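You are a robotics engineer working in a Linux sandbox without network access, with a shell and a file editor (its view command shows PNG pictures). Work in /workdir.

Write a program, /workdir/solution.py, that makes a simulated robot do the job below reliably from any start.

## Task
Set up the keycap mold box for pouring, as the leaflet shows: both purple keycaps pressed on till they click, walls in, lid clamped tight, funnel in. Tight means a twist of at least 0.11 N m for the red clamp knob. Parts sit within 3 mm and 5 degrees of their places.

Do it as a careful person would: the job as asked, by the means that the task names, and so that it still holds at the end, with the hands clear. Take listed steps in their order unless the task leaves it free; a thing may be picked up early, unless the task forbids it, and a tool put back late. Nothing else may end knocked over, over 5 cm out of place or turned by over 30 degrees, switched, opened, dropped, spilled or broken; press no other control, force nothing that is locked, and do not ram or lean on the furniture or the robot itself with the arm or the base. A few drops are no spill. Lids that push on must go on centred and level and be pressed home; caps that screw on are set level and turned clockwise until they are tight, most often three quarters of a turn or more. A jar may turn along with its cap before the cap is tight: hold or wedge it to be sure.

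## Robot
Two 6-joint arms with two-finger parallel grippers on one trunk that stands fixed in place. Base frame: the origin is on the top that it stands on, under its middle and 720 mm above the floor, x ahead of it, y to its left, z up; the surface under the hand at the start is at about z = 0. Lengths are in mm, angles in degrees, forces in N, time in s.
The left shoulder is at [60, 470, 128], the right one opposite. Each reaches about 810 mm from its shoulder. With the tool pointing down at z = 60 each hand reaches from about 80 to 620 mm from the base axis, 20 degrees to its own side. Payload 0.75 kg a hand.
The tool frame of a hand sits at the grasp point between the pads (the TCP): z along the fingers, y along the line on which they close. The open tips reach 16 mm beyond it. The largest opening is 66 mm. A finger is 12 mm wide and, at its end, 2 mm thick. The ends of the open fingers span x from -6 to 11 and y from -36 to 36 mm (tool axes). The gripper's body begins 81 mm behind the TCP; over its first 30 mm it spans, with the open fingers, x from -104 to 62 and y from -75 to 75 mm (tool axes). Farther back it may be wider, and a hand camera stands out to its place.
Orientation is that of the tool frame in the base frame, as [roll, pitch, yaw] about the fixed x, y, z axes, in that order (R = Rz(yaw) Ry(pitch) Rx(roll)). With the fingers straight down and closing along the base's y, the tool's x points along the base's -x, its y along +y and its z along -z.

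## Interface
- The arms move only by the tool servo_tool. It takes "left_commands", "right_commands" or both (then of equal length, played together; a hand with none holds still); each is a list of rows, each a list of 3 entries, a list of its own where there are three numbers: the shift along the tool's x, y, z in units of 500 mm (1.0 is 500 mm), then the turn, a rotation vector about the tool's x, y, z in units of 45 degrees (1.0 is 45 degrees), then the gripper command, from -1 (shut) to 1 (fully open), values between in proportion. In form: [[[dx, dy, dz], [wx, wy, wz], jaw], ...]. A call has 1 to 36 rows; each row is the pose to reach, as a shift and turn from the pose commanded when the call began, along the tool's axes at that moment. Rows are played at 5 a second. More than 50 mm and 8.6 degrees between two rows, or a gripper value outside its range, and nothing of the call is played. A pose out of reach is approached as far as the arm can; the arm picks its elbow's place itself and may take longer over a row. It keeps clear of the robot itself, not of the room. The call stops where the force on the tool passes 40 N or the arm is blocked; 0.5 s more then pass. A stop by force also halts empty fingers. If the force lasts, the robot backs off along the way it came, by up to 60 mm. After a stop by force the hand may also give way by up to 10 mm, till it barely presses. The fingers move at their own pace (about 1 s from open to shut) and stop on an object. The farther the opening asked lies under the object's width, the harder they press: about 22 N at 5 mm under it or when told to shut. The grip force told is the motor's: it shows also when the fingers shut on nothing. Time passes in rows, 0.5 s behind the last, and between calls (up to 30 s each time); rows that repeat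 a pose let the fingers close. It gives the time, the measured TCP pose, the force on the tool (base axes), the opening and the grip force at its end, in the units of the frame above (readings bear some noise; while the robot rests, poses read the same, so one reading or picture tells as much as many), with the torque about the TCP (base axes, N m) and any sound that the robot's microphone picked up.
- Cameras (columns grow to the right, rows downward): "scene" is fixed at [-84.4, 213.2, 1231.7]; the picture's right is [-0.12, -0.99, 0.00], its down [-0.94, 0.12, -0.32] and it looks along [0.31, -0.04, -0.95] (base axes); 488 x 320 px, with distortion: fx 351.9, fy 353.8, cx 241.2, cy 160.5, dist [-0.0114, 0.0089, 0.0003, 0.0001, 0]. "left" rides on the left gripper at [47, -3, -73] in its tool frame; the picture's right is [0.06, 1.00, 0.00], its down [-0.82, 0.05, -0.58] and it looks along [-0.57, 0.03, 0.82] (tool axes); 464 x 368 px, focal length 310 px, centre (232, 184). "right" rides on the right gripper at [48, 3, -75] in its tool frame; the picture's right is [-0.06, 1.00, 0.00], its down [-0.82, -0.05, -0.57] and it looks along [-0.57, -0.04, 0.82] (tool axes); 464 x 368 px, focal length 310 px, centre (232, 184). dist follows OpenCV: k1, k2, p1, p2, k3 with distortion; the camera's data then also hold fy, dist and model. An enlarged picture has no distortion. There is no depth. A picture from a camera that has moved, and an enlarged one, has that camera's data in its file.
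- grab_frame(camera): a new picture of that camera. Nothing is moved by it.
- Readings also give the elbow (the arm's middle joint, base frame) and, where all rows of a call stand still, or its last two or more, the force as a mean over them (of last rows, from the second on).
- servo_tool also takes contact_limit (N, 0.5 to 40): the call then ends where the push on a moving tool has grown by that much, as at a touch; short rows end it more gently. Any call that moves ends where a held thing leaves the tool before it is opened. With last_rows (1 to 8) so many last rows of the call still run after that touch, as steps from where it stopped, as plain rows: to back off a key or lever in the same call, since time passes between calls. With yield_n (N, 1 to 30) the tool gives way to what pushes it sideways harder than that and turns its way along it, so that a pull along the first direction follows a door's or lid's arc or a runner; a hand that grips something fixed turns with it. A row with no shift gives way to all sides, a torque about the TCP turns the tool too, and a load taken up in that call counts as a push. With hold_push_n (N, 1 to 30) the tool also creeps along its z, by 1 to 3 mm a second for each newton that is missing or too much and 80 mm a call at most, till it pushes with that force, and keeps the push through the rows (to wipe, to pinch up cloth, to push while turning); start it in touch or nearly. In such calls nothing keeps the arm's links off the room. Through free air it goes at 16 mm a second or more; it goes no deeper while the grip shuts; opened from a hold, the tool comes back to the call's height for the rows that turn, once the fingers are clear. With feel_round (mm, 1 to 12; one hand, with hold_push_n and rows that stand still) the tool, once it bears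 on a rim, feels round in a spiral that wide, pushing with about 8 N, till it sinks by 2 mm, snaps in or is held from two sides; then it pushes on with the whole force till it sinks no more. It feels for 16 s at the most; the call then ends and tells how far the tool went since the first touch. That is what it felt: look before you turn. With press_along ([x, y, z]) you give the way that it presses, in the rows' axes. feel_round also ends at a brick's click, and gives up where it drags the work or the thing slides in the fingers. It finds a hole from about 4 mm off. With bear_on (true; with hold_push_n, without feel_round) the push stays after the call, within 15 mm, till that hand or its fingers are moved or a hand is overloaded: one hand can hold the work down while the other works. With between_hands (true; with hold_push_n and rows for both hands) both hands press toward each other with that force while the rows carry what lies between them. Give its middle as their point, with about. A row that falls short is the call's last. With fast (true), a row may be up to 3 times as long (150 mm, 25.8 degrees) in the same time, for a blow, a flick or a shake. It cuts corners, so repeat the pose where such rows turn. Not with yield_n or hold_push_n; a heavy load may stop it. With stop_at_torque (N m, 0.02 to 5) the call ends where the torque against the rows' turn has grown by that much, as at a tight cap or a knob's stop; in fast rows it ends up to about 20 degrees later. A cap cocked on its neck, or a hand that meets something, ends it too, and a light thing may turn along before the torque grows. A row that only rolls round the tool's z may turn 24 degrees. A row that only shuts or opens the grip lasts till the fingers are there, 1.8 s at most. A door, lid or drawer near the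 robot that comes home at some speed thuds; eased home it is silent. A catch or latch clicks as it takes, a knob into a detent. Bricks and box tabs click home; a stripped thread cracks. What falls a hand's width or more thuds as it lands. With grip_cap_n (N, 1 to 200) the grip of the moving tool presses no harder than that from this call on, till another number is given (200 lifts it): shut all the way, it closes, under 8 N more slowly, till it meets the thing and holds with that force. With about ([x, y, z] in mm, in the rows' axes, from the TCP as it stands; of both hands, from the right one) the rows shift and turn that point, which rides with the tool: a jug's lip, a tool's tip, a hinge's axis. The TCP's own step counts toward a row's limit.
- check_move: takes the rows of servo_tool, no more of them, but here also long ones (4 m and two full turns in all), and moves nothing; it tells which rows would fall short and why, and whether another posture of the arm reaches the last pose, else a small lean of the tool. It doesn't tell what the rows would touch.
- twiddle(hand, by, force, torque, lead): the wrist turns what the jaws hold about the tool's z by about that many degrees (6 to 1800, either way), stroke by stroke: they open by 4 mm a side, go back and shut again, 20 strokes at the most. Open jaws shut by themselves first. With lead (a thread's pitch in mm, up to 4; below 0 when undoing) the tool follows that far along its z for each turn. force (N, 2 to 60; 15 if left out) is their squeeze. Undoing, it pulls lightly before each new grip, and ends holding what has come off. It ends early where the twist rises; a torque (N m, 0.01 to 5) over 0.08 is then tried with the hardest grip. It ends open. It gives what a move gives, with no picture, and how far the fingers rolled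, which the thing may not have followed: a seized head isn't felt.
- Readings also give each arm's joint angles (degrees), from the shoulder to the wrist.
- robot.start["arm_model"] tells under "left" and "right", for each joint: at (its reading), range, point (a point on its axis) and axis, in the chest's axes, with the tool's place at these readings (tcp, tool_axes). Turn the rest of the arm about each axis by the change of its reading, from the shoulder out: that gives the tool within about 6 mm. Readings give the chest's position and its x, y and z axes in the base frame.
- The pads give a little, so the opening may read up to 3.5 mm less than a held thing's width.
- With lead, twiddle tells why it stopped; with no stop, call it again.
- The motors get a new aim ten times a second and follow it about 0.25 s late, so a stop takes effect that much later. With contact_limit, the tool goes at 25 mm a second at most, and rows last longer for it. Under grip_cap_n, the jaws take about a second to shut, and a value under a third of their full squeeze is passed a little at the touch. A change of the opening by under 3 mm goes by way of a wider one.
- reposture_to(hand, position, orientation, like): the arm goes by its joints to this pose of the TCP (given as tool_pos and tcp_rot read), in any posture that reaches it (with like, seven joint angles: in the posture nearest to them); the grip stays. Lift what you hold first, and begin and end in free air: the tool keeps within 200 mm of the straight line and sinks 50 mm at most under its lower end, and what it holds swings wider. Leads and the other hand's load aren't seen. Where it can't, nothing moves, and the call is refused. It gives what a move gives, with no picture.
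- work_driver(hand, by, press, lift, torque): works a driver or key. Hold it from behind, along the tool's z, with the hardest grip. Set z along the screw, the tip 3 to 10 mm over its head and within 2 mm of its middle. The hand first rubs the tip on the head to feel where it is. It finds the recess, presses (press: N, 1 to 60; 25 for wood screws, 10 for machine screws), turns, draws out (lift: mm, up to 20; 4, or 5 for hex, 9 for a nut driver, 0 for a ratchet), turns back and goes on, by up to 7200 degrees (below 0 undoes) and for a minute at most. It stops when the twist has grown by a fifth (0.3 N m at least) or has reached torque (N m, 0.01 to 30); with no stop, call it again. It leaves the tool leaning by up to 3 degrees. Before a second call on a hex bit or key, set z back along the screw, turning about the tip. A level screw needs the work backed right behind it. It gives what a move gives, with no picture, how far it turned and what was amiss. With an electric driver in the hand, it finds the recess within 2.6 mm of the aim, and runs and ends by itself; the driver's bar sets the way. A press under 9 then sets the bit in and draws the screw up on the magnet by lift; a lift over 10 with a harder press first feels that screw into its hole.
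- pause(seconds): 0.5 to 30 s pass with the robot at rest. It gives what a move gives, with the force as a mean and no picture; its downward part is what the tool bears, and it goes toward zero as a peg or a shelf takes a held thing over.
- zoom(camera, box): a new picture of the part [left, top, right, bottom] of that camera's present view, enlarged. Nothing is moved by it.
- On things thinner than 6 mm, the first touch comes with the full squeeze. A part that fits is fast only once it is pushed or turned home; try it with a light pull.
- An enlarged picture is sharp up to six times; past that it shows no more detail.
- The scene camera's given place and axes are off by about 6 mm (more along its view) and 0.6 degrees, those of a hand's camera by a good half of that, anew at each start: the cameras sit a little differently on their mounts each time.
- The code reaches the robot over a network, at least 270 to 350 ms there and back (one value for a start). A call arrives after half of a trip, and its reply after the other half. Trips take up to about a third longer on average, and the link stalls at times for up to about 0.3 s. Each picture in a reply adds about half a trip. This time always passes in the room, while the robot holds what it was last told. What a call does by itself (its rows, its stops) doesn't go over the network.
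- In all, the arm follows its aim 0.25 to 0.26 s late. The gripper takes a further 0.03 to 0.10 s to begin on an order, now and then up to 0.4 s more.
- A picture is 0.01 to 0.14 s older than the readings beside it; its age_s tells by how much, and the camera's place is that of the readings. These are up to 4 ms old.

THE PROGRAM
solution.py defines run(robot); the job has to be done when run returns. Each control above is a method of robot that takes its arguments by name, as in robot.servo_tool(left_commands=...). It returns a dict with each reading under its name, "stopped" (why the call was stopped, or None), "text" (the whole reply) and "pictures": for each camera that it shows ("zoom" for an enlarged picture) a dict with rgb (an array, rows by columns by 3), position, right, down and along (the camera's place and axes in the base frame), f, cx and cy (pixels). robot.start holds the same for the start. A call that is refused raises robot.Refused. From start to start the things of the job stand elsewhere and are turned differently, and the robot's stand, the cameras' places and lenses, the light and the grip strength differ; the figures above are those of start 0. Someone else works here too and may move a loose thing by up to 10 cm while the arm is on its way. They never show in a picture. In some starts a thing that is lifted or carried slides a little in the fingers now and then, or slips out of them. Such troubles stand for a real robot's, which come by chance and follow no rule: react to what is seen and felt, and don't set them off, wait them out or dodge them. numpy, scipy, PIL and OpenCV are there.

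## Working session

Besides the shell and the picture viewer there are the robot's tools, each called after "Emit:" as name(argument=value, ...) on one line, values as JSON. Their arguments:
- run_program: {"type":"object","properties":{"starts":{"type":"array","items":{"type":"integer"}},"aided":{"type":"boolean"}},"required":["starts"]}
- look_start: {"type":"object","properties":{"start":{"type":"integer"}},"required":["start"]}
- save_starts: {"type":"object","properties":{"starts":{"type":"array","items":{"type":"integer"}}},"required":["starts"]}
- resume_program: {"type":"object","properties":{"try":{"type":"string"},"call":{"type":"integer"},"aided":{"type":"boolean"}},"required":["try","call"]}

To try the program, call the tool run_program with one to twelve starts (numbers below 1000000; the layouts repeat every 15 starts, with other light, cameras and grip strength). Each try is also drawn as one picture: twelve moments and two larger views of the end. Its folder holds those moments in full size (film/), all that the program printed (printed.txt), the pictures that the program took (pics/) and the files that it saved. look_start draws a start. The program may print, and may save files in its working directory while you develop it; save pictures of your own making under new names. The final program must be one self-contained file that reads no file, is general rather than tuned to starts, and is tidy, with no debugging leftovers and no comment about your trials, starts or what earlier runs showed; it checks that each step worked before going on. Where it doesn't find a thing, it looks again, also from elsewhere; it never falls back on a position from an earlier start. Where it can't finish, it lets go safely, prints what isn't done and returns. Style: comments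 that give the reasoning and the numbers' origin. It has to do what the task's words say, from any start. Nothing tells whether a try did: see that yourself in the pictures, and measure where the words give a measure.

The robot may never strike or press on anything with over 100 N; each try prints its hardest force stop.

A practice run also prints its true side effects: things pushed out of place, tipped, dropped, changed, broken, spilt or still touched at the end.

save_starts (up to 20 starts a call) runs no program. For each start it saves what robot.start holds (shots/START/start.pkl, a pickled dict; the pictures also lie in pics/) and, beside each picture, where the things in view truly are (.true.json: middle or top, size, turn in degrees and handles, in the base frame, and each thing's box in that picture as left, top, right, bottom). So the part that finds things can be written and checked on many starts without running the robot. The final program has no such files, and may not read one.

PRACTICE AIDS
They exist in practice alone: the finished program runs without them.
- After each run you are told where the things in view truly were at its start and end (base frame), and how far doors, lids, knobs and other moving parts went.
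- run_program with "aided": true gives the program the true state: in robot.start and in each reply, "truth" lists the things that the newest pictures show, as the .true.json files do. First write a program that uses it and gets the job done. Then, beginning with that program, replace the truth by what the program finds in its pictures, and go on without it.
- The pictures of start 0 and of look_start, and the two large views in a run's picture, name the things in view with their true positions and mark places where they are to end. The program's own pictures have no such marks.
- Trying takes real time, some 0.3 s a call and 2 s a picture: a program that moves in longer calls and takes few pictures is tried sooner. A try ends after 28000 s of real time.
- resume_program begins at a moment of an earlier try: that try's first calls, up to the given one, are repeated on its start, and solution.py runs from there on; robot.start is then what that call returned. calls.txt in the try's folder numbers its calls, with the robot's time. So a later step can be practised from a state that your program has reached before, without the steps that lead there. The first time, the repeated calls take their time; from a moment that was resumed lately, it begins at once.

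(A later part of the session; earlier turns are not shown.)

```bash
cd /workdir/dev; ls; wc -l p*.py rec.py; cat p9_job.py
```

```text
a1.py
a2.py
a3.pkl
a3.py
a3b.py
a3c.py
a4.py
a5.py
a6.py
a7.py
a8.py
a9.py
ba0.py
bak
build.sh
e1.py
e2.py
ed.py
exp1.py
exp2.py
exp3.py
exp4.py
exp5.py
exp6.py
exp7.py
exp8.py
exp_common.py
k1.py
kin0.py
lib.py
mkres.py
mock.py
mounts.pkl
n.sh
p0_head.py
p1_geometry.py
p2_shape.py
p3_models.py
p4_fit.py
p4a_kinds.py
p4b_find.py
p5_chain.py
p6_arm.py
p7_bench.py
p8_job.py
p9_job.py
rec.py
res.py
sheet.py
st.py
t1.py
t10.py
t2.py
t20.py
t21.py
t22.py
t23.py
t24.py
t25.py
t26.py
t27.py
t28.py
t29.py
t3.py
t30.py
t31.py
t4.py
t5.py
t6.py
t7.py
t8.py
t9.py
t_base.py
t_base2.py
t_fing.py
t_fing2.py
t_parts.py
t_survey.py
tools.py
z1.py
z2.py
    10 p0_head.py
    97 p1_geometry.py
   149 p2_shape.py
   172 p3_models.py
   194 p4_fit.py
    86 p4a_kinds.py
   127 p4b_find.py
    46 p5_chain.py
   189 p6_arm.py
   385 p7_bench.py
   163 p8_job.py
   555 p9_job.py
    56 rec.py
  2229 total
# ======================================================================================
# The job
# ======================================================================================

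# Where a part is aimed at in one try after another, along and across the fingers' gap. The slots
# and holes forgive about 1.2 mm, and a picture tells the first of these two ways less well.
AIMS = [(0, 0), (0, 0), (1.8, 0), (-1.8, 0), (0, 1.4), (0, -1.4), (3.6, 0), (-3.6, 0)]
TIGHT = 0.21        # N m as read: the 0.11 asked for, and up to 0.1 of the wrist's friction and noise
NEARLY_DOWN = 1850  # degrees of a knob, which then has 0.7 mm of its thread left


def blocked(arm):
    """Whether something holds the hand up. In free air it stays within 1.3 mm of its goal and reads up to 6 N."""
    return arm.pose[2, 3] - arm.goal[2, 3] > 2.3 and arm.push > 7


class Job(Planner):
    def __init__(self, robot):
        super().__init__(robot)
        self.lost = None        # where a part left the fingers that hasn't been seen since
        self.tried = []         # where parts were when the hands set out to take them
        self.misses = 0         # how often the part in work has missed its place
        self.turned = [0, 0]    # how far each knob has been screwed on, in degrees

    # ---------------------------------------------------------------- taking a part

    def find(self, kind):
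        """The handiest loose part of a kind. If none is known, look from ever more places."""
        def known():
            return [thing for thing in self.loose if thing.kind is kind]

        def bother(thing):
            failures = sum(norm(thing.middle - point) < 30 for point in self.tried)
            return norm(thing.middle - self.mold.middle) + 300 * failures + 1000 * (thing.score < 0.2)

        near = self.mold.middle
        if self.lost is not None:
            near, self.lost = self.lost * (1, 1, 0), None
            self.loose = [thing for thing in self.loose if thing.kind is not kind]
            self.notice(kind, self.overview())
            for picture in self.views(near, 1, 260):
                seen = self.notice(kind, picture)
                show(picture, [one.solid for one in seen], "where lost")
        if not known():
            self.notice(kind, self.overview())
        # At 290 mm a hand's camera sees 430 by 340 mm, so these views overlap by half.
        grid = np.array(list(itertools.product((110, 280, 450), range(-250, 600, 165), [10])))
        for point in sorted(grid, key=lambda point: norm(point - near)):
            if not known():
                for picture in self.views(point, 1, 290):
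                    seen = self.notice(kind, picture)
                    show(picture, [one.solid for one in seen], "sweep")
        if not known():
            raise Trouble(f"no {kind.name} is to be seen")
        thing = min(known(), key=bother)
        self.tried.append(thing.middle)
        return thing

    def notice_anew(self, thing, picture):
        """The part as a picture shows it, however it lies now, or None. Someone may have moved it."""
        self.loose.remove(thing)
        if thing.kind is LID:
            seen = [thing] * self.locate(thing, picture)
            self.loose += seen
        else:
            seen = self.notice(thing.kind, picture)
        show(picture, [one.solid for one in seen] + [self.board.solid], f"{thing.kind.name} {[round(one.score, 2) for one in seen]}")
        return min(seen, key=lambda one: norm(one.middle - thing.middle), default=None)

    def find_again(self, thing, picture):
        """Find a part anew in a hand's picture, and in an enlarged one if it doesn't plainly stand upright."""
        board = self.board
        board.pose = flat(fit(board.shape, board.pose, picture, 8, (4, 4, 0.5, 0.1, 0.1, 0.6), others=[self.mold.solid]).pose)
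        found = self.notice_anew(thing, picture)
        if found and (found.score < 0.7 or tilt(found.pose) > 8):
            picture = picture.arm.look_at(found.corners, 40)
            found = self.notice_anew(found, picture)
        if not found:
            self.mirages.append(thing)
            raise Trouble(f"the {thing.kind.name} isn't where it was")
        self.settle(found, picture, 3)
        if norm(found.middle - thing.middle) < 20:      # the earlier view, from another side, may have told more
            self.settle(thing, picture, 3)
            note("  earlier", thing.score, tilt(thing.pose), "new", found.score, tilt(found.pose))
            if thing.score > found.score + 0.03:
                found.pose, found.score = thing.pose, thing.score
        return found

    def get_over(self, thing, place):
        """Bring a hand over a part, planning anew with each look at it. Gives the part and the plan."""
        plan = self.plan(thing, place)
        if plan is None:        # a closer look may show that it lies otherwise
            for picture in self.views(thing.middle, 3):
                thing = self.find_again(thing, picture)
                if plan := self.plan(thing, place, picture.arm):
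                    break
        for _ in range(4):
            if plan is None:
                break
            arm, before = plan.arm, thing.middle
            self.use(arm)
            arm.jaw = OPEN
            self.travel(arm, drawn_back(plan.pick))
            thing = self.find_again(thing, arm.look())
            plan = self.plan(thing, place, arm)
            if plan and plan.arm is arm and norm(thing.middle - before) < 30:
                return thing, plan
        raise Trouble(f"no grasp takes the {thing.kind.name} to its place")

    def pick(self, thing, place):
        """Take a part up, in a grasp that brings it to its place or on its way there. Gives the arm."""
        thing, plan = self.get_over(thing, place)
        kind, arm, grasp = thing.kind, plan.arm, plan.grasp
        arm.jaw = plan.opening
        self.travel(arm, drawn_back(plan.pick))
        arm.move(plan.pick @ shift(z=-32))
        arm.set_jaw(plan.opening)
        picture = arm.look_at(thing.corners, 30)
        self.settle(thing, picture, 4)
        show(picture, [thing.solid], f"close {thing.score:.2f}")
        if thing.score < 0.75:
            thing = self.find_again(thing, picture)
        T = min((thing.pose @ twin @ grasp.pose for twin in kind.twins), key=lambda T: apart(T, plan.pick)[1])
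        note("pick", kind.name, arm.side, round(plan.cost, 1), "score", thing.score, "lean", 180 - tilt(T), "tilt", tilt(thing.pose), "height", self.height(thing), d6(T, plan.pick))
        truth(thing, arm)
        distance, turned = apart(T, plan.pick)
        if thing.score < 0.45 or distance > 10 or turned > 18:
            raise Trouble(f"the {kind.name} doesn't lie as it seemed")
        for deeper in (0, 2.5):
            arm.approach(T @ shift(z=deeper), -32 * T[:3, 2], stay=True)
            note("  at", d6(arm.pose, T))
            arm.set_jaw(0)
            note("  grip", arm.opening, arm.reply[arm.side + "_grip_force"], d6(arm.pose, T))
            # A keycap narrows upward, so under 15.6 mm the fingers hold it so high up that it slips out easily.
            if deeper or kind is not KEYCAP or not 11 < arm.opening < 15.6:
                break
            arm.set_jaw(plan.opening)
        # The pads give, so the opening reads up to 3.5 mm less than the part's width.
        if not -3.6 < arm.opening - grasp.width < 2:
            raise Trouble(f"the fingers didn't close on the {kind.name} as they should")
        self.loose.remove(thing)
        arm.grasp, arm.source = grasp, T @ inv(grasp.pose)
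        held = inv(arm.pose) @ arm.source
        held[1, 3] = inv(grasp.pose)[1, 3]      # the fingers centre the part between them
        arm.load = Thing(kind.shape, held, kind)
        arm.move(shift(z=14) @ T, 5)
        arm.move(shift(z=60) @ T, 15)
        if not self.see_load(arm, arm.look_at(apply(arm.pose, arm.load.corners), 40), 0.5):
            self.put_aside(arm, place)
            raise Trouble(f"the {kind.name} wasn't in the fingers as it should be")
        self.tried.pop()
        self.failed.clear()
        return arm

    @staticmethod
    def check_grip(arm):
        if arm.opening < 2:     # the thinnest part is 5 mm
            raise Trouble(f"the {arm.load.kind.name} has slipped out of the fingers")

    def see_load(self, arm, picture, doubt=0.2):
        """Find how far the part has slid in the fingers. Tells whether it is seen there.

        It slides straight down, or up when it is pressed, and sags if it is held off its middle. A picture
        tells depth and turns poorly, so the rest of its pose counts as known to `doubt` mm and degrees.
        """
        def slid(by, sag):
            start = shift(z=by) @ pads @ turn(EY, sag) @ inv(pads) @ held
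            return fit(load.shape, start, view, 3, (doubt, doubt, 1, doubt, doubt + (sag != 0), 2 * doubt), load.kind.paint)

        self.check_grip(arm)
        load, plumb = arm.load, swing(arm.pose[:3, 2], -EZ) @ arm.pose
        view, held = picture.seen_from(plumb), inv(plumb) @ arm.pose @ load.pose
        pads = inv(plumb) @ arm.pose @ shift(TIP_X, 0, TIP_Z - 5)
        lever = pads[0, 3] - apply(held, load.kind.middle)[0]
        best = slid(0, 0)
        note("  in hand", round(best.score, 2), best.count, d6(best.pose, held), "opening", arm.opening)
        if best.score < 0.9:
            sags = np.sign(lever) * np.arange(0, 11, 3.5) if abs(lever) > 5.5 else [0]
            moved = best_of(slid(by, sag) for by in (-3, 0, 2.5, 5, 8, 11) for sag in sags)
            note("  slid?", round(moved.score, 2), moved.count, d6(moved.pose, held))
            if moved.score > max(best.score + 0.06, 0.5):
                best = moved
        show(picture, [(load.shape, plumb @ best.pose)], f"held {best.score:.2f}")
        truth(load, arm, self.mold, inv(arm.pose) @ plumb @ best.pose)
        if best.score > 0.45:
            load.pose = inv(arm.pose) @ plumb @ best.pose
        return best.score > 0.45

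    # ---------------------------------------------------------------- letting go of it

    def let_go(self, arm):
        """Ease the press, open the fingers a little and draw them back."""
        arm.go_on(shift(z=-0.5) @ arm.pose, step=4)
        arm.load = None
        arm.set_jaw(min(arm.grasp.width + RELEASE, OPEN))
        self.withdraw(arm)

    @staticmethod
    def withdraw(arm):
        T = arm.pose
        arm.move(T @ shift(z=-15), 5)
        arm.move(drawn_back(T), 15)

    def set_down(self, arm, T):
        """Lower the held part till it touches, which should be near the tool pose T, and let go of it."""
        arm.approach(shift(z=12) @ T, 18 * EZ)
        for height in range(6, -9, -2):
            arm.go_on(shift(z=height) @ T)
            # A part that has turned in the fingers touches early, and is pressed level.
            if blocked(arm) and (height < 0 or arm.push > 14):
                break
        self.check_grip(arm)
        self.loose.append(Thing(arm.load.shape, arm.pose @ arm.load.pose, arm.load.kind))
        note("  set down at", height)
        truth(self.loose[-1], arm)
        self.let_go(arm)

    def put_aside(self, arm, place):
        """Set the held part down on a free spot, so that it can be taken anew."""
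        self.rise(arm)
        station = self.station_for(arm, place)
        note("station", station[:3, 3], tilt(station), station is arm.source)
        self.travel(arm, above(station @ inv(arm.load.pose), apply(station, arm.load.shape.corners)[:, 2].min()))
        self.see_load(arm, arm.look())
        self.set_down(arm, station @ inv(arm.load.pose))

    # ---------------------------------------------------------------- putting it in

    def see_both(self, arm):
        """Find the held part and the mold in one picture, so that the arm's errors drop out.

        Tells whether the part sits in the fingers as it should.
        """
        picture = arm.look()
        sits = self.see_load(arm, picture)
        before = self.mold.pose
        if not self.locate(self.mold, picture, [(arm.load.shape, arm.pose @ arm.load.pose)]):
            self.rise(arm)
            self.seek_mold()
            raise Trouble("the mold wasn't where it had been")
        if apart(self.mold.pose, before)[0] > 20:
            raise Trouble("the mold has been moved")
        return sits

    def tool_at(self, arm, place, height):
        """The tool's pose that holds the part this far above a place."""
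        return self.mold.pose @ shift(z=height) @ place @ inv(arm.load.pose)

    def miss(self, arm, place):
        """How far the held part is beside a place, at the worst end of its foot, and how far above it."""
        kind = arm.load.kind
        foot = kind.shape.corners[kind.shape.corners[:, 2] < 1] * (not kind.round)
        off = apply(inv(self.mold.pose) @ arm.pose @ arm.load.pose, foot) - apply(place, foot)
        return np.linalg.norm(off[:, :2], axis=1).max(), off[:, 2].mean()

    def line_up(self, arm, place):
        """Bring the held part just above where it goes in. Tells whether it still sits in the fingers as it should."""
        kind = arm.load.kind
        T = above(self.tool_at(arm, place, 0), self.mold.pose[2, 3] + place[2, 3])
        if kind is LID:     # it hides the mold, so the look is taken from beside it
            T = max((shift(z=up) @ T @ shift(y=y) for y in (85, -85) for up in (20, 0)),
                    key=lambda P: min(arm.room(P), self.clearance(P, OPEN, load=arm.load), 8))
        self.travel(arm, T)
        if not self.see_both(arm):
            return False
        for _ in range(3):
            arm.approach(self.tool_at(arm, place, kind.entry + 4), 18 * self.mold.pose[:3, 2])
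            if not (self.see_load(arm, arm.look()) if kind is LID else self.see_both(arm)):
                return False
            note("  lined up", np.array(self.miss(arm, place)))
            if self.miss(arm, place)[0] < 0.9 and tilt(inv(self.mold.pose) @ arm.pose @ arm.load.pose) < 2:
                break
        return True

    def press(self, arm, place, height, circle=0.0):
        """Lower the held part to a height, after circling there if asked. Tells whether something holds it up."""
        around = [apply(turn(EZ, a), circle * EX) for a in range(0, 720, 45) if circle]
        feet = apply(self.mold.pose @ shift(z=height) @ place, around + [0 * EX])
        # The tool keeps its attitude: a degree's turn back through the joints' slack would put it 3 mm off.
        attitude = arm.goal[:3, :3]
        arm.go_on(*[pose(attitude, foot - attitude @ arm.load.pose[:3, 3]) for foot in feet])
        note("  down", height, circle, blocked(arm), np.array(self.miss(arm, place)), arm.reply[arm.side + "_wrist_force"])
        if circle or blocked(arm): truth(arm.load, arm, self.mold)
        self.check_grip(arm)
        return blocked(arm)

    def push_home(self, arm, place):
        """Lower the held part into its place. Tells whether it got there."""
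        kind = arm.load.kind
        if kind is KEYCAP:      # it clicks at 12 to 20 N
            arm.clicked = False
            for height in range(-3, -25, -3):
                self.press(arm, place, height)
                if arm.clicked or arm.push > 24:
                    break
            return arm.clicked
        # In short steps at first, as a wall that catches at one end turns in the fingers at about 7 N.
        entered = max(kind.entry - 11, kind.seat + 2)
        for height in np.r_[np.arange(kind.entry - 2, entered, -2), np.arange(kind.seat - 5, entered, 5)[::-1]]:
            if (self.press(arm, place, height) and self.miss(arm, place)[1] > kind.seat + 1.5
                    and self.press(arm, place, height, circle=2.5)):
                break
        # The heights are known to about 1.5 mm, so a part that stops 2.6 mm high is caught on something.
        reached = self.miss(arm, place)[1]
        if reached > kind.seat + 2.6:
            return False
        if not blocked(arm):
            self.press(arm, place, reached - 5)
        return True

    def insert(self, arm, place):
        """Put the held part into its place and let go of it. Tells whether that could be done in this grasp."""
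        kind = arm.load.kind
        # A long part that catches at one end turns in the fingers, which a picture hardly shows.
        for _ in range(1 if kind in WALLS else 2 if kind is LID else 4):
            twin = self.place_options(arm, kind, arm.load.pose, arm.grasp.width, self.mold.pose @ place, lenient=1.5)[1]
            if twin is None or not arm.grasp.direct:
                break
            aim = place @ twin @ shift(*AIMS[self.misses % len(AIMS)])
            if not self.line_up(arm, aim):
                break
            if self.push_home(arm, aim):
                self.let_go(arm)
                return True
            self.misses += 1
            arm.move(self.tool_at(arm, aim, kind.entry + 15), 5)
            if not self.see_load(arm, arm.look(), 0.7):
                break
        return False

    def height_in_place(self, kind, place, picture):
        """How far above its place a picture shows a part, or None if it doesn't show it there."""
        expected = shift(z=kind.seat / 2) @ place
        if not self.locate(self.mold, picture, [(kind.shape, self.mold.pose @ expected)]):
            return None
        in_front = [] if kind is KNOB else [(self.mold.shape, np.eye(4))]
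        part = fit(kind.shape, expected, picture.seen_from(self.mold.pose), 4, (0.5, 0.5, 4, 1, 1, 1), kind.paint, in_front)
        note("  in place", round(part.score, 2), part.count, d6(part.pose, place))
        show(picture, [(kind.shape, self.mold.pose @ part.pose)], "after")
        off = difference(part.pose, place)
        return off[2] if part.score > 0.5 and norm(off[:2]) < 2.5 and tilt(part.pose) < 4 else None

    def seen_below(self, height, kind, place, arm=None):
        """Whether a part is seen in its place and lower than a height, by an arm that is there or from other sides."""
        if arm is not None:
            arm.set_jaw(OPEN)
        for picture in itertools.chain([arm.look()] if arm else [], self.views(apply(self.mold.pose, place[:3, 3]), 2)):
            seen = self.height_in_place(kind, place, picture)
            if seen is not None and seen < height:
                return True
        return False

    def bring(self, kind, place):
        """Bring a part into its place, from wherever it is now. It may have to be set down on the way."""
        for _ in range(5):
            arm = next((arm for arm in self.arms if arm.load is not None), None)
            if arm is None:
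                # What slipped out over the mold may have fallen into place; a keycap has to click, though.
                near = self.lost is not None and norm(self.lost - self.mold.middle) < 150
                if near and kind is not KEYCAP and self.seen_below(kind.seat + 2.5, kind, place):
                    self.lost = None
                    return
                arm = self.pick(self.find(kind), place)
            self.use(arm)
            if not self.insert(arm, place):
                self.put_aside(arm, place)
                continue
            self.lost = self.mold.middle
            if not self.seen_below(kind.seat + 2.5, kind, place, arm):
                break
            self.lost = None
            return
        raise Trouble(f"the {kind.name} doesn't get into its place")

    # ---------------------------------------------------------------- screwing the knobs down

    def over_knob(self, knob):
        """The tool's pose, with its axis on the stud, in which the fingertips reach 7 mm down a knob's side."""
        height = max(THREAD - self.turned[knob] / 360, 0)
        return self.mold.pose @ KNOB.places[knob] @ shift(z=height + KNOB_HEIGHT - 7 + TIP_Z) @ turn(EY, 180)

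    def get_over_knob(self, knob):
        """Bring a hand over a knob and look at it. Gives the arm and the rolls of the wrist that it may take."""
        T = self.over_knob(knob)
        arm, rolls = max(((arm, self.roll_range(arm, T)) for arm in self.arms),
                         key=lambda choice: len(choice[1]) + min(choice[0].room(T), 10) - apart(choice[0].pose, T)[0] / 40)
        if len(rolls) < 8:
            raise Trouble("there is no room to turn the knob")
        # The camera looks along the tool's -x, and should have the rest of the mold in view.
        view = max((arm.rolled(T, roll) for roll in rolls), key=lambda P: P[:3, 0] @ (T[:3, 3] - self.mold.middle))
        self.use(arm)
        arm.jaw = OPEN
        self.travel(arm, drawn_back(view))
        height = self.height_in_place(KNOB, KNOB.places[knob], arm.look())
        note("  knob", knob, arm.side, rolls[0], rolls[-1], height, self.turned)
        if height is None or apart(T, self.over_knob(knob))[0] > 20:
            self.seek_mold()
            raise Trouble("the knob wasn't where it had been")
        if height > max(THREAD - self.turned[knob] / 360, 0) + 3:      # it has not followed the fingers
            self.turned[knob] = 360 * max(THREAD - height, 0)
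        return arm, rolls

    def grip_knob(self, arm, knob, roll, depth):
        """Grip a knob with the wrist rolled back, and bear down on it so that the mold doesn't turn along."""
        arm.jaw = KNOB_OPENING
        arm.roll(arm.joints[5] - roll, 23)
        T = arm.rolled(self.over_knob(knob), roll)
        if apart(arm.pose, T)[0] > 2:
            arm.approach(T, 22 * EZ, stay=True)
        arm.set_jaw(0)
        note("  gripped", arm.opening, d6(arm.pose, T))
        if abs(arm.opening - 24.5) > 3:
            raise Trouble("the fingers didn't close on the knob as they should")
        arm.goal = arm.pose
        if depth:
            arm.go_on(shift(z=-depth) @ arm.goal)

    @staticmethod
    def release_knob(arm, depth):
        if depth:
            arm.go_on(shift(z=depth) @ arm.goal)
        arm.set_jaw(KNOB_OPENING)

    def spin(self, knob, limit):
        """Turn a knob on by up to three turns, to `limit` degrees in all at the most. Tells whether it resisted."""
        arm, rolls = self.get_over_knob(knob)
        free = True
        for _ in range(min(6, int(np.ceil(950 / (rolls[-1] - rolls[0]))))):
            stroke = min(rolls[-1] - rolls[0], limit - self.turned[knob])
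            if not free or stroke < 10:
                break
            # A push is needed only to catch the thread, and when the knob is about to get tight.
            depth = 0 if 0 < self.turned[knob] < NEARLY_DOWN - 10 else 3
            self.grip_knob(arm, knob, rolls[-1], depth)
            start = arm.joints[5]
            free = arm.roll(stroke, 10 if depth else 12, stop_at_torque=0.12)
            self.turned[knob] += start - arm.joints[5]
            note("  stroke", start - arm.joints[5], free, arm.twist, arm.opening, arm.push)
            truth(Thing(KNOB.shape, shift(z=TIP_Z + 7) @ turn(EY, 180), KNOB), arm, self.mold)
            self.release_knob(arm, depth * free)
        self.withdraw(arm)
        return not free

    def wrench(self, knob):
        """Turn a knob on in steps of 2 degrees, till two readings show that it is tight. Tells whether they did."""
        arm, rolls = self.get_over_knob(knob)
        self.grip_knob(arm, knob, np.clip(arm.joints[5], rolls[0] + 35, rolls[-1]), 4)
        start, readings = arm.joints[5], 0
        for _ in range(16):
            if readings < 2:
                arm.roll(2, 2)
                readings += arm.twist > TIGHT
                note("  fine", arm.twist, arm.aim[5] - arm.joints[5], arm.push)
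        self.turned[knob] += start - arm.joints[5]
        truth(Thing(KNOB.shape, shift(z=TIP_Z + 7) @ turn(EY, 180), KNOB), arm, self.mold)
        self.release_knob(arm, 4)
        self.withdraw(arm)
        return readings == 2

    def run_down(self, knob):
        """Screw a knob on till it is just above the lid."""
        for _ in range(10):
            if self.turned[knob] > NEARLY_DOWN - 10 or (self.spin(knob, NEARLY_DOWN) and self.wrench(knob)):
                return
        raise Trouble("the knob doesn't go down its thread")

    def tighten(self, knob, resists):
        """Screw a knob down till it is tight, and see that it is on the lid then."""
        for _ in range(8):
            if (resists or self.spin(knob, np.inf)) and self.wrench(knob):
                if not self.seen_below(2.5, KNOB, KNOB.places[knob]):
                    raise Trouble("the knob is stiff, but not down on the lid")
                return
            resists = False
        raise Trouble("the knob doesn't get tight")

    def clamp(self):
        """Tighten the knobs in turn, so that the lid stays level. The second may ease the first, which is tried again."""
        for knob in (0, 1):
            self.persist(3, self.run_down, knob)
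        for knob, resists in ((0, False), (1, False), (0, True)):
            self.persist(3, self.tighten, knob, resists)

    # ---------------------------------------------------------------- going on when a step fails

    def rise(self, arm):
        """Bring a hand, with what it holds, up to where it is clear of everything."""
        if arm.load is not None:
            low = apply(arm.pose, arm.load.corners)[:, 2].min()
            if low < CLEAR_HEIGHT - 10:
                arm.move(above(arm.pose, low), 8)
        elif arm.pose[2, 3] < CLEAR_HEIGHT + TIP_Z - 5:
            self.withdraw(arm)

    def recover(self):
        """Find out whether a part is still held, free an empty hand and raise both."""
        for arm in self.arms:
            if arm.load is not None:
                arm.set_jaw(0)
                if arm.opening < 2:
                    self.lost, arm.load = arm.pose[:3, 3], None
            else:
                self.failed.append(arm.pose)
            if arm.load is None and arm.jaw == 0:
                arm.set_jaw(min(arm.opening + RELEASE, OPEN))
            self.rise(arm)

    def persist(self, tries, step, *arguments):
        """Try a step till it works."""
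        for attempt in range(tries):
            self.ways = None
            try:
                if attempt:
                    self.recover()
                return step(*arguments)
            except (Trouble, self.robot.Refused) as error:
                reason = str(error)
                note("TROUBLE", reason)
                print("!", reason[:90], end="; ")
                dump(self)
        raise Trouble(reason)

    def install(self, kind, place):
        note("=====", kind.name)
        self.misses = 0
        self.persist(8, self.bring, kind, place)
        self.mold.shape.add(knob_room() if kind is KNOB else kind.shape, place)
        self.fitted.append((kind, place))

    def leave(self):
        """Set down what is still held, and draw both arms back."""
        self.recover()
        for arm in self.arms:
            if arm.load is not None:
                self.put_aside(arm, arm.load.kind.places[0])
            self.park(arm)


def work(robot):
    job = Job(robot)
    steps = [(f"{kind.name} in place", functools.partial(job.install, kind, place))
             for kind in KINDS for place in kind.places]
    steps.insert(-1, ("knobs tight", job.clamp))
    try:
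        job.persist(3, job.get_ready)
        while steps:
            steps[0][1]()
            del steps[0]
        print("The mold box is ready for pouring.")
    except Trouble as trouble:
        print(f"Stopped, as {trouble}. Not done:", ", ".join(name for name, _ in steps))
    try:
        job.persist(3, job.leave)
    except Trouble as trouble:
        print(f"The arms are not drawn back, as {trouble}.")
```

```bash
cd /workdir/dev; cat p8_job.py; cat p6_arm.py
```

```text
# ======================================================================================
# Planning how a part gets to its place
# ======================================================================================

Plan = collections.namedtuple("Plan", "cost arm grasp pick opening")
RELEASE = 6.0       # how much wider than a part the fingers open to let go of it
KNOB_OPENING = 37.0
# Ways to get the fingers round a part, for ever tighter spots: the room on each side of the part, how far
# the fingertips may stop short by coming to rest on something, their least gap to others, and the cost.
SQUEEZES = [(7.5, 1, 1.2, 0), (4.5, 1, 1.2, 1.5), (2.8, 1, 1.2, 4), (2.8, 0, -0.5, 8), (3.5, 3.8, 0, 10)]


def above(T, low):
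    """T raised so far that `low`, the height of its load's lowest point, clears everything."""
    return shift(z=max(CLEAR_HEIGHT - low, 25)) @ T


def drawn_back(T):
    """The tool drawn back along its fingers till their tips clear everything."""
    return T @ shift(z=-np.clip((CLEAR_HEIGHT + TIP_Z - T[2, 3]) / max(-T[2, 2], 0.6), 50, 110))


def strain(arm, poses, least=0):
    """What it costs an arm to take these poses: nothing with joints to spare, no end out of reach."""
    room = np.inf
    for T in poses:
        room = min(room, arm.room(T))
        if room < least:
            return np.inf
    return max(12 - room, 0) / 6 + abs(arm.solve(poses[0])[5]) / 300


def points_down(T):
    """Whether the fingers are at most 56 degrees from straight down, with the jaws about level."""
    return T[2, 2] < -0.56 and abs(T[2, 1]) < 0.55


class Planner(Bench):
    def __init__(self, robot):
        super().__init__(robot)
        self.failed = []        # the poses of empty hands at which taking a part went wrong
        self.ways = None        # the detours of the part in work; they take minutes to find

    def setbacks(self, T):
        """How often it went wrong at this spot with the camera on this side. Something may hide the part from there."""
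        return sum(T[:3, 0] @ F[:3, 0] > 0.3 and norm(apply(inv(F), T[:3, 3])[:2]) < 30 for F in self.failed)

    def pick_options(self, arm, thing, grasp, without):
        """The cheapest way for an arm to take a thing in one grasp: cost, tool pose, opening."""
        options = []
        for T in filter(points_down, (thing.pose @ twin @ grasp.pose for twin in thing.kind.twins)):
            cost = strain(arm, [T, drawn_back(T), shift(z=60) @ T]) + abs(T[2, 1]) * 6
            if cost < np.inf:
                options.append((cost + np.abs(arm.solve(T) - arm.joints)[3:].max() / 200 + 6 * self.setbacks(T), T))
        best = np.inf, None, None
        sunk = np.clip(-self.height(thing), 0, 5) if options else 0
        options.sort(key=lambda option: option[0])
        for (cost, T), (spare, give, gap, price) in itertools.product(options, SQUEEZES):
            cost, opening, P = cost + price, min(grasp.width + 2 * spare, OPEN), shift(z=sunk + give) @ T
            if cost < best[0] and all(self.clearance(P @ shift(z=-back), opening, without) > gap for back in (0, 8, 30, 80)):
                cost += max(6 - self.clearance(shift(z=4) @ P, opening, without), 0) / 2
                if cost < best[0]:
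                    best = cost, T, opening
        return best

    def place_options(self, arm, kind, held, width, target, without=None, lenient=0.0):
        """The cheapest way to bring a held part (its pose in the tool's frame) to a target: cost, twin.

        A part is never held just as planned, so once it is held the margins are cut by `lenient` mm.
        """
        best = np.inf, None
        opening, low = min(width + RELEASE, OPEN), apply(target, kind.shape.corners)[:, 2].min()
        for twin in kind.twins:
            T = target @ twin @ inv(held)
            path = [T, above(T, low), shift(z=kind.entry + 25) @ T, drawn_back(T)]
            cost = strain(arm, path, -5 if lenient else 0) + abs(T[2, 1]) * 6 if points_down(T) else np.inf
            if (cost < best[0] and self.clearance(T, width, without) > 1.2 - lenient
                    and all(self.clearance(P, opening, without) > -0.5 - lenient for P in path)):
                cost += max(4 - self.clearance(shift(z=3) @ T, opening, without), 0) / 2
                if cost < best[0]:
                    best = cost, twin
        return best

    def stations(self, thing):
        """Poses in which a part may be set down: on free spots near it, near the mold and between the arms."""
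        kind = thing.kind
        # The spots lie on the board and on the table in front of it and behind it.
        points = apply(self.board.pose, list(itertools.product(range(-260, 261, 20), range(-180, 181, 20), [0])))
        points = points[points[:, 0] > 110]
        inside = self.inside_board(points)
        points[:, 2] = BOARD_TOP * (inside > 0)
        gaps = [other.shape.gaps(apply(inv(other.pose), points + 9 * EZ))
                for other in self.things(thing) if other is not self.board]
        on_racks = self.board.shape.gaps(apply(inv(self.board.pose), points + 9 * EZ)) < 1
        gaps.append(np.linalg.norm(points[:, None] - points[on_racks], axis=2).min(1, initial=200) + 10)
        room = np.min(gaps + [np.abs(inside) + 25], axis=0) - kind.radius
        free = points[room > min(35, room.max() - 10)]
        spots = {np.linalg.norm(free - near, axis=1).argmin() for near in (thing.middle, self.mold.middle, (280, 0, 0))}
        # The hand tilts through only 90 degrees near the table, but a part that is let go aslant falls the rest of the way.
        rests = kind.rests + [Rest(turn(EX, degrees), 360) for degrees in {KEYCAP: [24], KNOB: [30, 106]}.get(kind, [])]
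        return [Thing(kind.shape, kind.resting(attitude, free[spot]), kind)
                for spot in spots for rest in rests for attitude in kind.attitudes(rest, 30)]

    def holds(self, kind):
        return list(itertools.product(self.arms, sorted(kind.grasps, key=lambda grasp: grasp.cost)))

    def finishing_cost(self, arm, grasp, thing, place):
        if not grasp.direct:
            return np.inf
        return self.place_options(arm, thing.kind, inv(grasp.pose), grasp.width, self.mold.pose @ place, thing)[0]

    def detours(self, thing, place):
        """Ways by stations, worked out back from the place.

        Gives the stations, what it costs to go on from each, and what it costs to go on from each hold.
        """
        if self.ways is None:
            stations, holds = self.stations(thing), self.holds(thing.kind)
            links = np.array([[self.pick_options(arm, station, grasp, thing)[0] + grasp.cost for arm, grasp in holds]
                              for station in stations])
            onward = np.array([self.finishing_cost(arm, grasp, thing, place) for arm, grasp in holds])
            for _ in range(4):
                leaving = (links + onward).min(1) + 10
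                onward = np.minimum(onward, (links + leaving[:, None]).min(0))
            self.ways = stations, leaving, onward
        return self.ways

    def plan(self, thing, place, present=None):
        """How to take a part so that it gets to its place at the least cost, or None. A change of arms costs extra."""
        holds = self.holds(thing.kind)

        def cheapest(onward):
            best = Plan(np.inf, None, None, None, None)
            for index, (arm, grasp) in enumerate(holds):
                cost = grasp.cost + 2.5 * (present not in (None, arm))
                if cost < best.cost and (cost := cost + onward(index)) < best.cost:
                    taking, T, opening = self.pick_options(arm, thing, grasp, thing)
                    if cost + taking < best.cost:
                        best = Plan(cost + taking, arm, grasp, T, opening)
            return best if best.arm else None

        return (cheapest(lambda index: self.finishing_cost(*holds[index], thing, place))
                or cheapest(self.detours(thing, place)[2].__getitem__))

    def station_for(self, arm, place):
        """Where to set down the held part so that it gets on best; failing that, where it was taken."""
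        load, best = arm.load, (np.inf, arm.source)
        stations, leaving, _ = self.detours(Thing(load.shape, arm.pose @ load.pose, load.kind), place)
        for cost, station in sorted(zip(np.minimum(leaving, 100), stations), key=lambda way: way[0]):
            if cost < best[0]:
                putting, twin = self.place_options(arm, load.kind, load.pose, arm.grasp.width, station.pose, lenient=3)
                if cost + putting < best[0]:
                    best = cost + putting, station.pose @ twin
        return best[1]

    def roll_range(self, arm, T):
        """The widest range of the wrist's roll, in steps of 5 degrees, that keeps the hand at a knob clear."""
        def clear(roll):
            P = arm.rolled(T, roll)
            return all(arm.room(Q) > 0 and self.clearance(Q, KNOB_OPENING, self.mold) > 4 for Q in (P, drawn_back(P)))

        runs = [list(rolls) for free, rolls in itertools.groupby(range(-160, 161, 5), clear) if free]
        return max(runs, key=len, default=[])


# A joint rests short of its aim: by its sag under the arm's weight, and by its slack against its
# last motion, from friction. Degrees, from comparing aims with readings after free moves; the
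# shoulder's figures hold at 400 mm of reach and grow with it.
SAG = np.array([0.0, -0.95, -0.42, 0.0, 0.0, 0.05])
SLACK = np.array([0.18, 0.66, 0.42, 0.18, 0.24, 0.2])


class Trouble(Exception):
    """A step went wrong; the text says how."""


class Arm:
    """One arm and its camera. Poses are true ones: the readings with the joints' offsets added."""

    def __init__(self, robot, side):
        self.robot, self.side = robot, side
        self.chain = Chain(robot.start["arm_model"][side], robot.start["chest position"])
        self.offsets = np.zeros(6)
        self.read(robot.start)
        self.aim = self.joints + self.lag(self.joints)      # what the motors are believed to have been told last
        self.goal = self.pose               # where that aim was meant to bring the tool
        self.jaw = OPEN
        self.load = None                    # the part in the fingers, with its pose in the tool's frame
        self.grasp = self.source = None     # the grasp in which it was taken, and its pose before that
        self.clicked = False                # whether the microphone has picked up a click
        self.given_mount = inv(self.pose) @ given_camera(robot.start["pictures"][side])
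        self.mount = self.given_mount
        self.frame = Picture(robot.start["pictures"][side], np.eye(4))

    def read(self, reply):
        rotation = Rotation.from_euler("xyz", reply[self.side + "_tcp_rot"], degrees=True).as_matrix()
        self.joints = self.chain.inverse(pose(rotation, reply[self.side + "_tool_pos"]))
        self.opening = reply[self.side + "_gripper_width"]
        self.reply = reply

    @property
    def pose(self):
        return self.chain.forward(self.joints + self.offsets)

    def solve(self, T):
        return self.chain.inverse(T) - self.offsets

    def rolled(self, T, roll):
        """A pose turned about the tool's axis, so that the wrist's roll has a given angle."""
        return self.chain.forward(np.r_[self.solve(T)[:5], roll] + self.offsets)

    def room(self, T):
        """How many degrees the joints have to spare at a pose; below zero it is out of reach."""
        q = self.solve(T)
        return min((q - LOWEST).min(), (HIGHEST - q).min())

    def play(self, aims, **options):
        """Send joint aims as rows, within the rows' limits. Tells whether all were played."""
        poses = [self.chain.forward(self.aim)]
        for aim in aims:
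            poses += line(poses[-1], self.chain.forward(aim), 48, 8.2)
        for first in range(0, len(poses) - 1, 36):
            if not self.send([inv(poses[first]) @ T for T in poses[first + 1:first + 37]], **options):
                return False
        self.aim = aims[-1]
        return True

    def send(self, steps, **options):
        """Play poses, given from the one last commanded, as one call. Tells whether all were played."""
        jaw = float(np.clip(2 * self.jaw / OPEN - 1, -1, 1))
        rows = [[(T[:3, 3] / 500).tolist(), (np.degrees(rotvec(T)) / 45).tolist(), jaw] for T in steps]
        self.read(self.robot.servo_tool(**{self.side + "_commands": rows}, **options))
        self.clicked |= any(word in str(self.reply.get("heard")) for word in ("snap", "click"))
        if self.reply.get("heard"): note("HEARD", self.reply["heard"])
        if self.reply["stopped"]:
            note("STOP", self.reply["stopped"])
            self.aim, self.goal = self.joints + self.lag(self.joints), self.pose
        return not self.reply["stopped"]

    def roll(self, degrees, rate, **options):
        """Turn the wrist alone, clockwise seen from behind, by `rate` degrees a row. Tells whether it got through."""
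        while abs(degrees) > 0.1:
            part = np.clip(degrees, -min(170, 35 * rate), min(170, 35 * rate))
            angles = np.linspace(0, part, int(np.ceil(abs(part) / rate)) + 1)[1:]
            if not self.send([turn(EZ, a) for a in angles], **options):
                return False
            self.aim, self.goal = self.aim - np.r_[np.zeros(5), part], self.pose
            degrees -= part
        return True

    @property
    def twist(self):
        """The torque (N m) against a clockwise roll, with the wrist's own friction."""
        return -float(self.pose[:3, 2] @ self.reply[self.side + "_torque"])

    @property
    def push(self):
        """The force (N) with which the hand presses down, with the joints' friction."""
        return self.reply[self.side + "_wrist_force"][2]

    def lag(self, q, way=0):
        """How far past q to aim for the joints to come to q, moving this way (each from -1 to 1)."""
        reach = self.chain.upper * np.sin(np.radians(q[1] + self.chain.kink)) + self.chain.fore * np.sin(np.radians(q[1] + q[2]))
        return (SAG + SLACK * way) * np.array([1, max(reach, 200) / 400, 1, 1, 1, 1])

    def play_freely(self, aims):
        if not self.play(aims):
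            raise Trouble(f"the {self.side} arm was stopped on its way ({self.reply['stopped']})")

    def follow(self, path):
        """Go through joint positions in free air, aiming past each by what the joints fall short."""
        ways = np.clip(np.diff([self.joints] + list(path), axis=0) / 0.2, -1, 1)
        aims = [q + self.lag(q, way) for q, way in zip(path, ways)]
        self.play_freely(aims + aims[-1:])
        # The robot doesn't tell its aim, but in free air that lies within the slack of the reading.
        self.aim = np.clip(self.aim, *(self.joints + self.lag(self.joints, way) for way in (-1, 1)))
        self.goal = self.pose

    def move(self, T, step=30.0):
        """Go straight to a pose in free air, `step` mm a row."""
        self.follow([self.solve(P) for P in line(self.pose, T, step)])

    def approach(self, T, back, stay=False):
        """Come to a pose exactly, from `back` (a vector) before it.

        Friction makes small reversals unpredictable, so every joint comes from one side, in ever
        shorter steps, and each step is corrected by what the one before fell short. If the hand is to
        go on from there, each joint arrives the way that it will go on. If it is to stay, the pull
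        against friction is taken off, or it would creep on as the fingers work.
        """
        goal = self.solve(T)
        lead = self.solve(shift(*back) @ T) - goal
        trend = lead if stay else goal - self.solve(shift(*(-2 * back)) @ T)
        side = np.where(trend > [0, SLACK[1], 0, 0, 0, 0], 1, -1)       # in doubt, the shoulder comes from above
        lead = side * np.maximum(side * lead, 3 * SLACK)
        self.move(self.chain.forward(goal + lead + self.offsets))
        bias = self.lag(goal, -side)
        for share in (0.55, 0.27, 0.1, 0.0):
            self.play_freely([goal + share * lead + bias] * 2)
            # In free air a step falls short by 5 mm at the most.
            note("   short", share, apart(self.pose, self.chain.forward(goal + share * lead + self.offsets))[0])
            if apart(self.pose, self.chain.forward(goal + share * lead + self.offsets))[0] > 10:
                raise Trouble(f"something is in the {self.side} hand's way")
            bias = bias + 0.8 * (goal + share * lead - self.joints)
        if stay:
            self.play_freely([self.aim + self.lag(goal) - self.lag(goal, -side)])
        self.goal = T

    def go_on(self, *goals, step=2.0):
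        """Go on from the last exact goal through others, with the same allowance for the joints' lag.

        On what is in its way the tool presses with 1 to 3.4 N for each mm that it stays short.
        """
        bias = self.aim - self.solve(self.goal)
        aims = [self.solve(P) + bias for A, B in zip((self.goal,) + goals, goals) for P in line(A, B, step)]
        self.goal = goals[-1]
        self.play_freely(aims + aims[-1:])

    def set_jaw(self, width):
        """Open or shut the fingers, and give them the second that this takes."""
        self.jaw = width
        self.play_freely([self.aim] * 5)

    def look(self, box=None):
        """A picture from the hand's camera, or an enlarged one of a part of its view."""
        if box is None:
            data = self.robot.grab_frame(camera=self.side)["pictures"][self.side]
        else:
            data = self.robot.zoom(camera=self.side, box=[float(v) for v in box])["pictures"]["zoom"]
        # The picture carries the camera's place by the readings, so these are fresh as well.
        self.joints = self.chain.inverse(given_camera(data) @ inv(self.given_mount))
        picture = Picture(data, self.pose @ self.mount)
        picture.arm, picture.blockers = self, [(hand_shape(round(min(self.opening, OPEN))), self.pose)]
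        return picture

    def look_at(self, points, margin=20):
        """A picture enlarged so far that these points just fill it, four times at the most."""
        pixels = np.clip(self.frame.project(apply(inv(self.pose @ self.mount), points)), 0, self.frame.size)
        low, high = pixels.min(0) - margin, pixels.max(0) + margin
        half = self.frame.size * np.clip(np.max((high - low) / self.frame.size), 0.25, 1) / 2
        middle = np.clip((low + high) / 2, half, self.frame.size - half)
        return self.look(np.r_[middle - half, middle + half] if half[0] < 0.45 * self.frame.size[0] else None)

    def find_mount(self, picture):
        """Find where the camera truly sits on the hand, from a picture of the open fingers. Tells whether surely."""
        picture.camera, picture.blockers = self.given_mount, []
        starts = [shift(*(self.given_mount[:3, 2] * depth + EY * across))
                  for depth in (-10, 0, 10) for across in (-3, 3)]
        best = best_of(fit(hand_shape(OPEN), start, picture, 6, (6, 6, 10, 1, 1, 1)) for start in starts)
        self.mount = inv(best.pose) @ self.given_mount
        note("mount", self.side, round(best.score, 2), d6(self.mount, self.given_mount))
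        return best.score > 0.8
```

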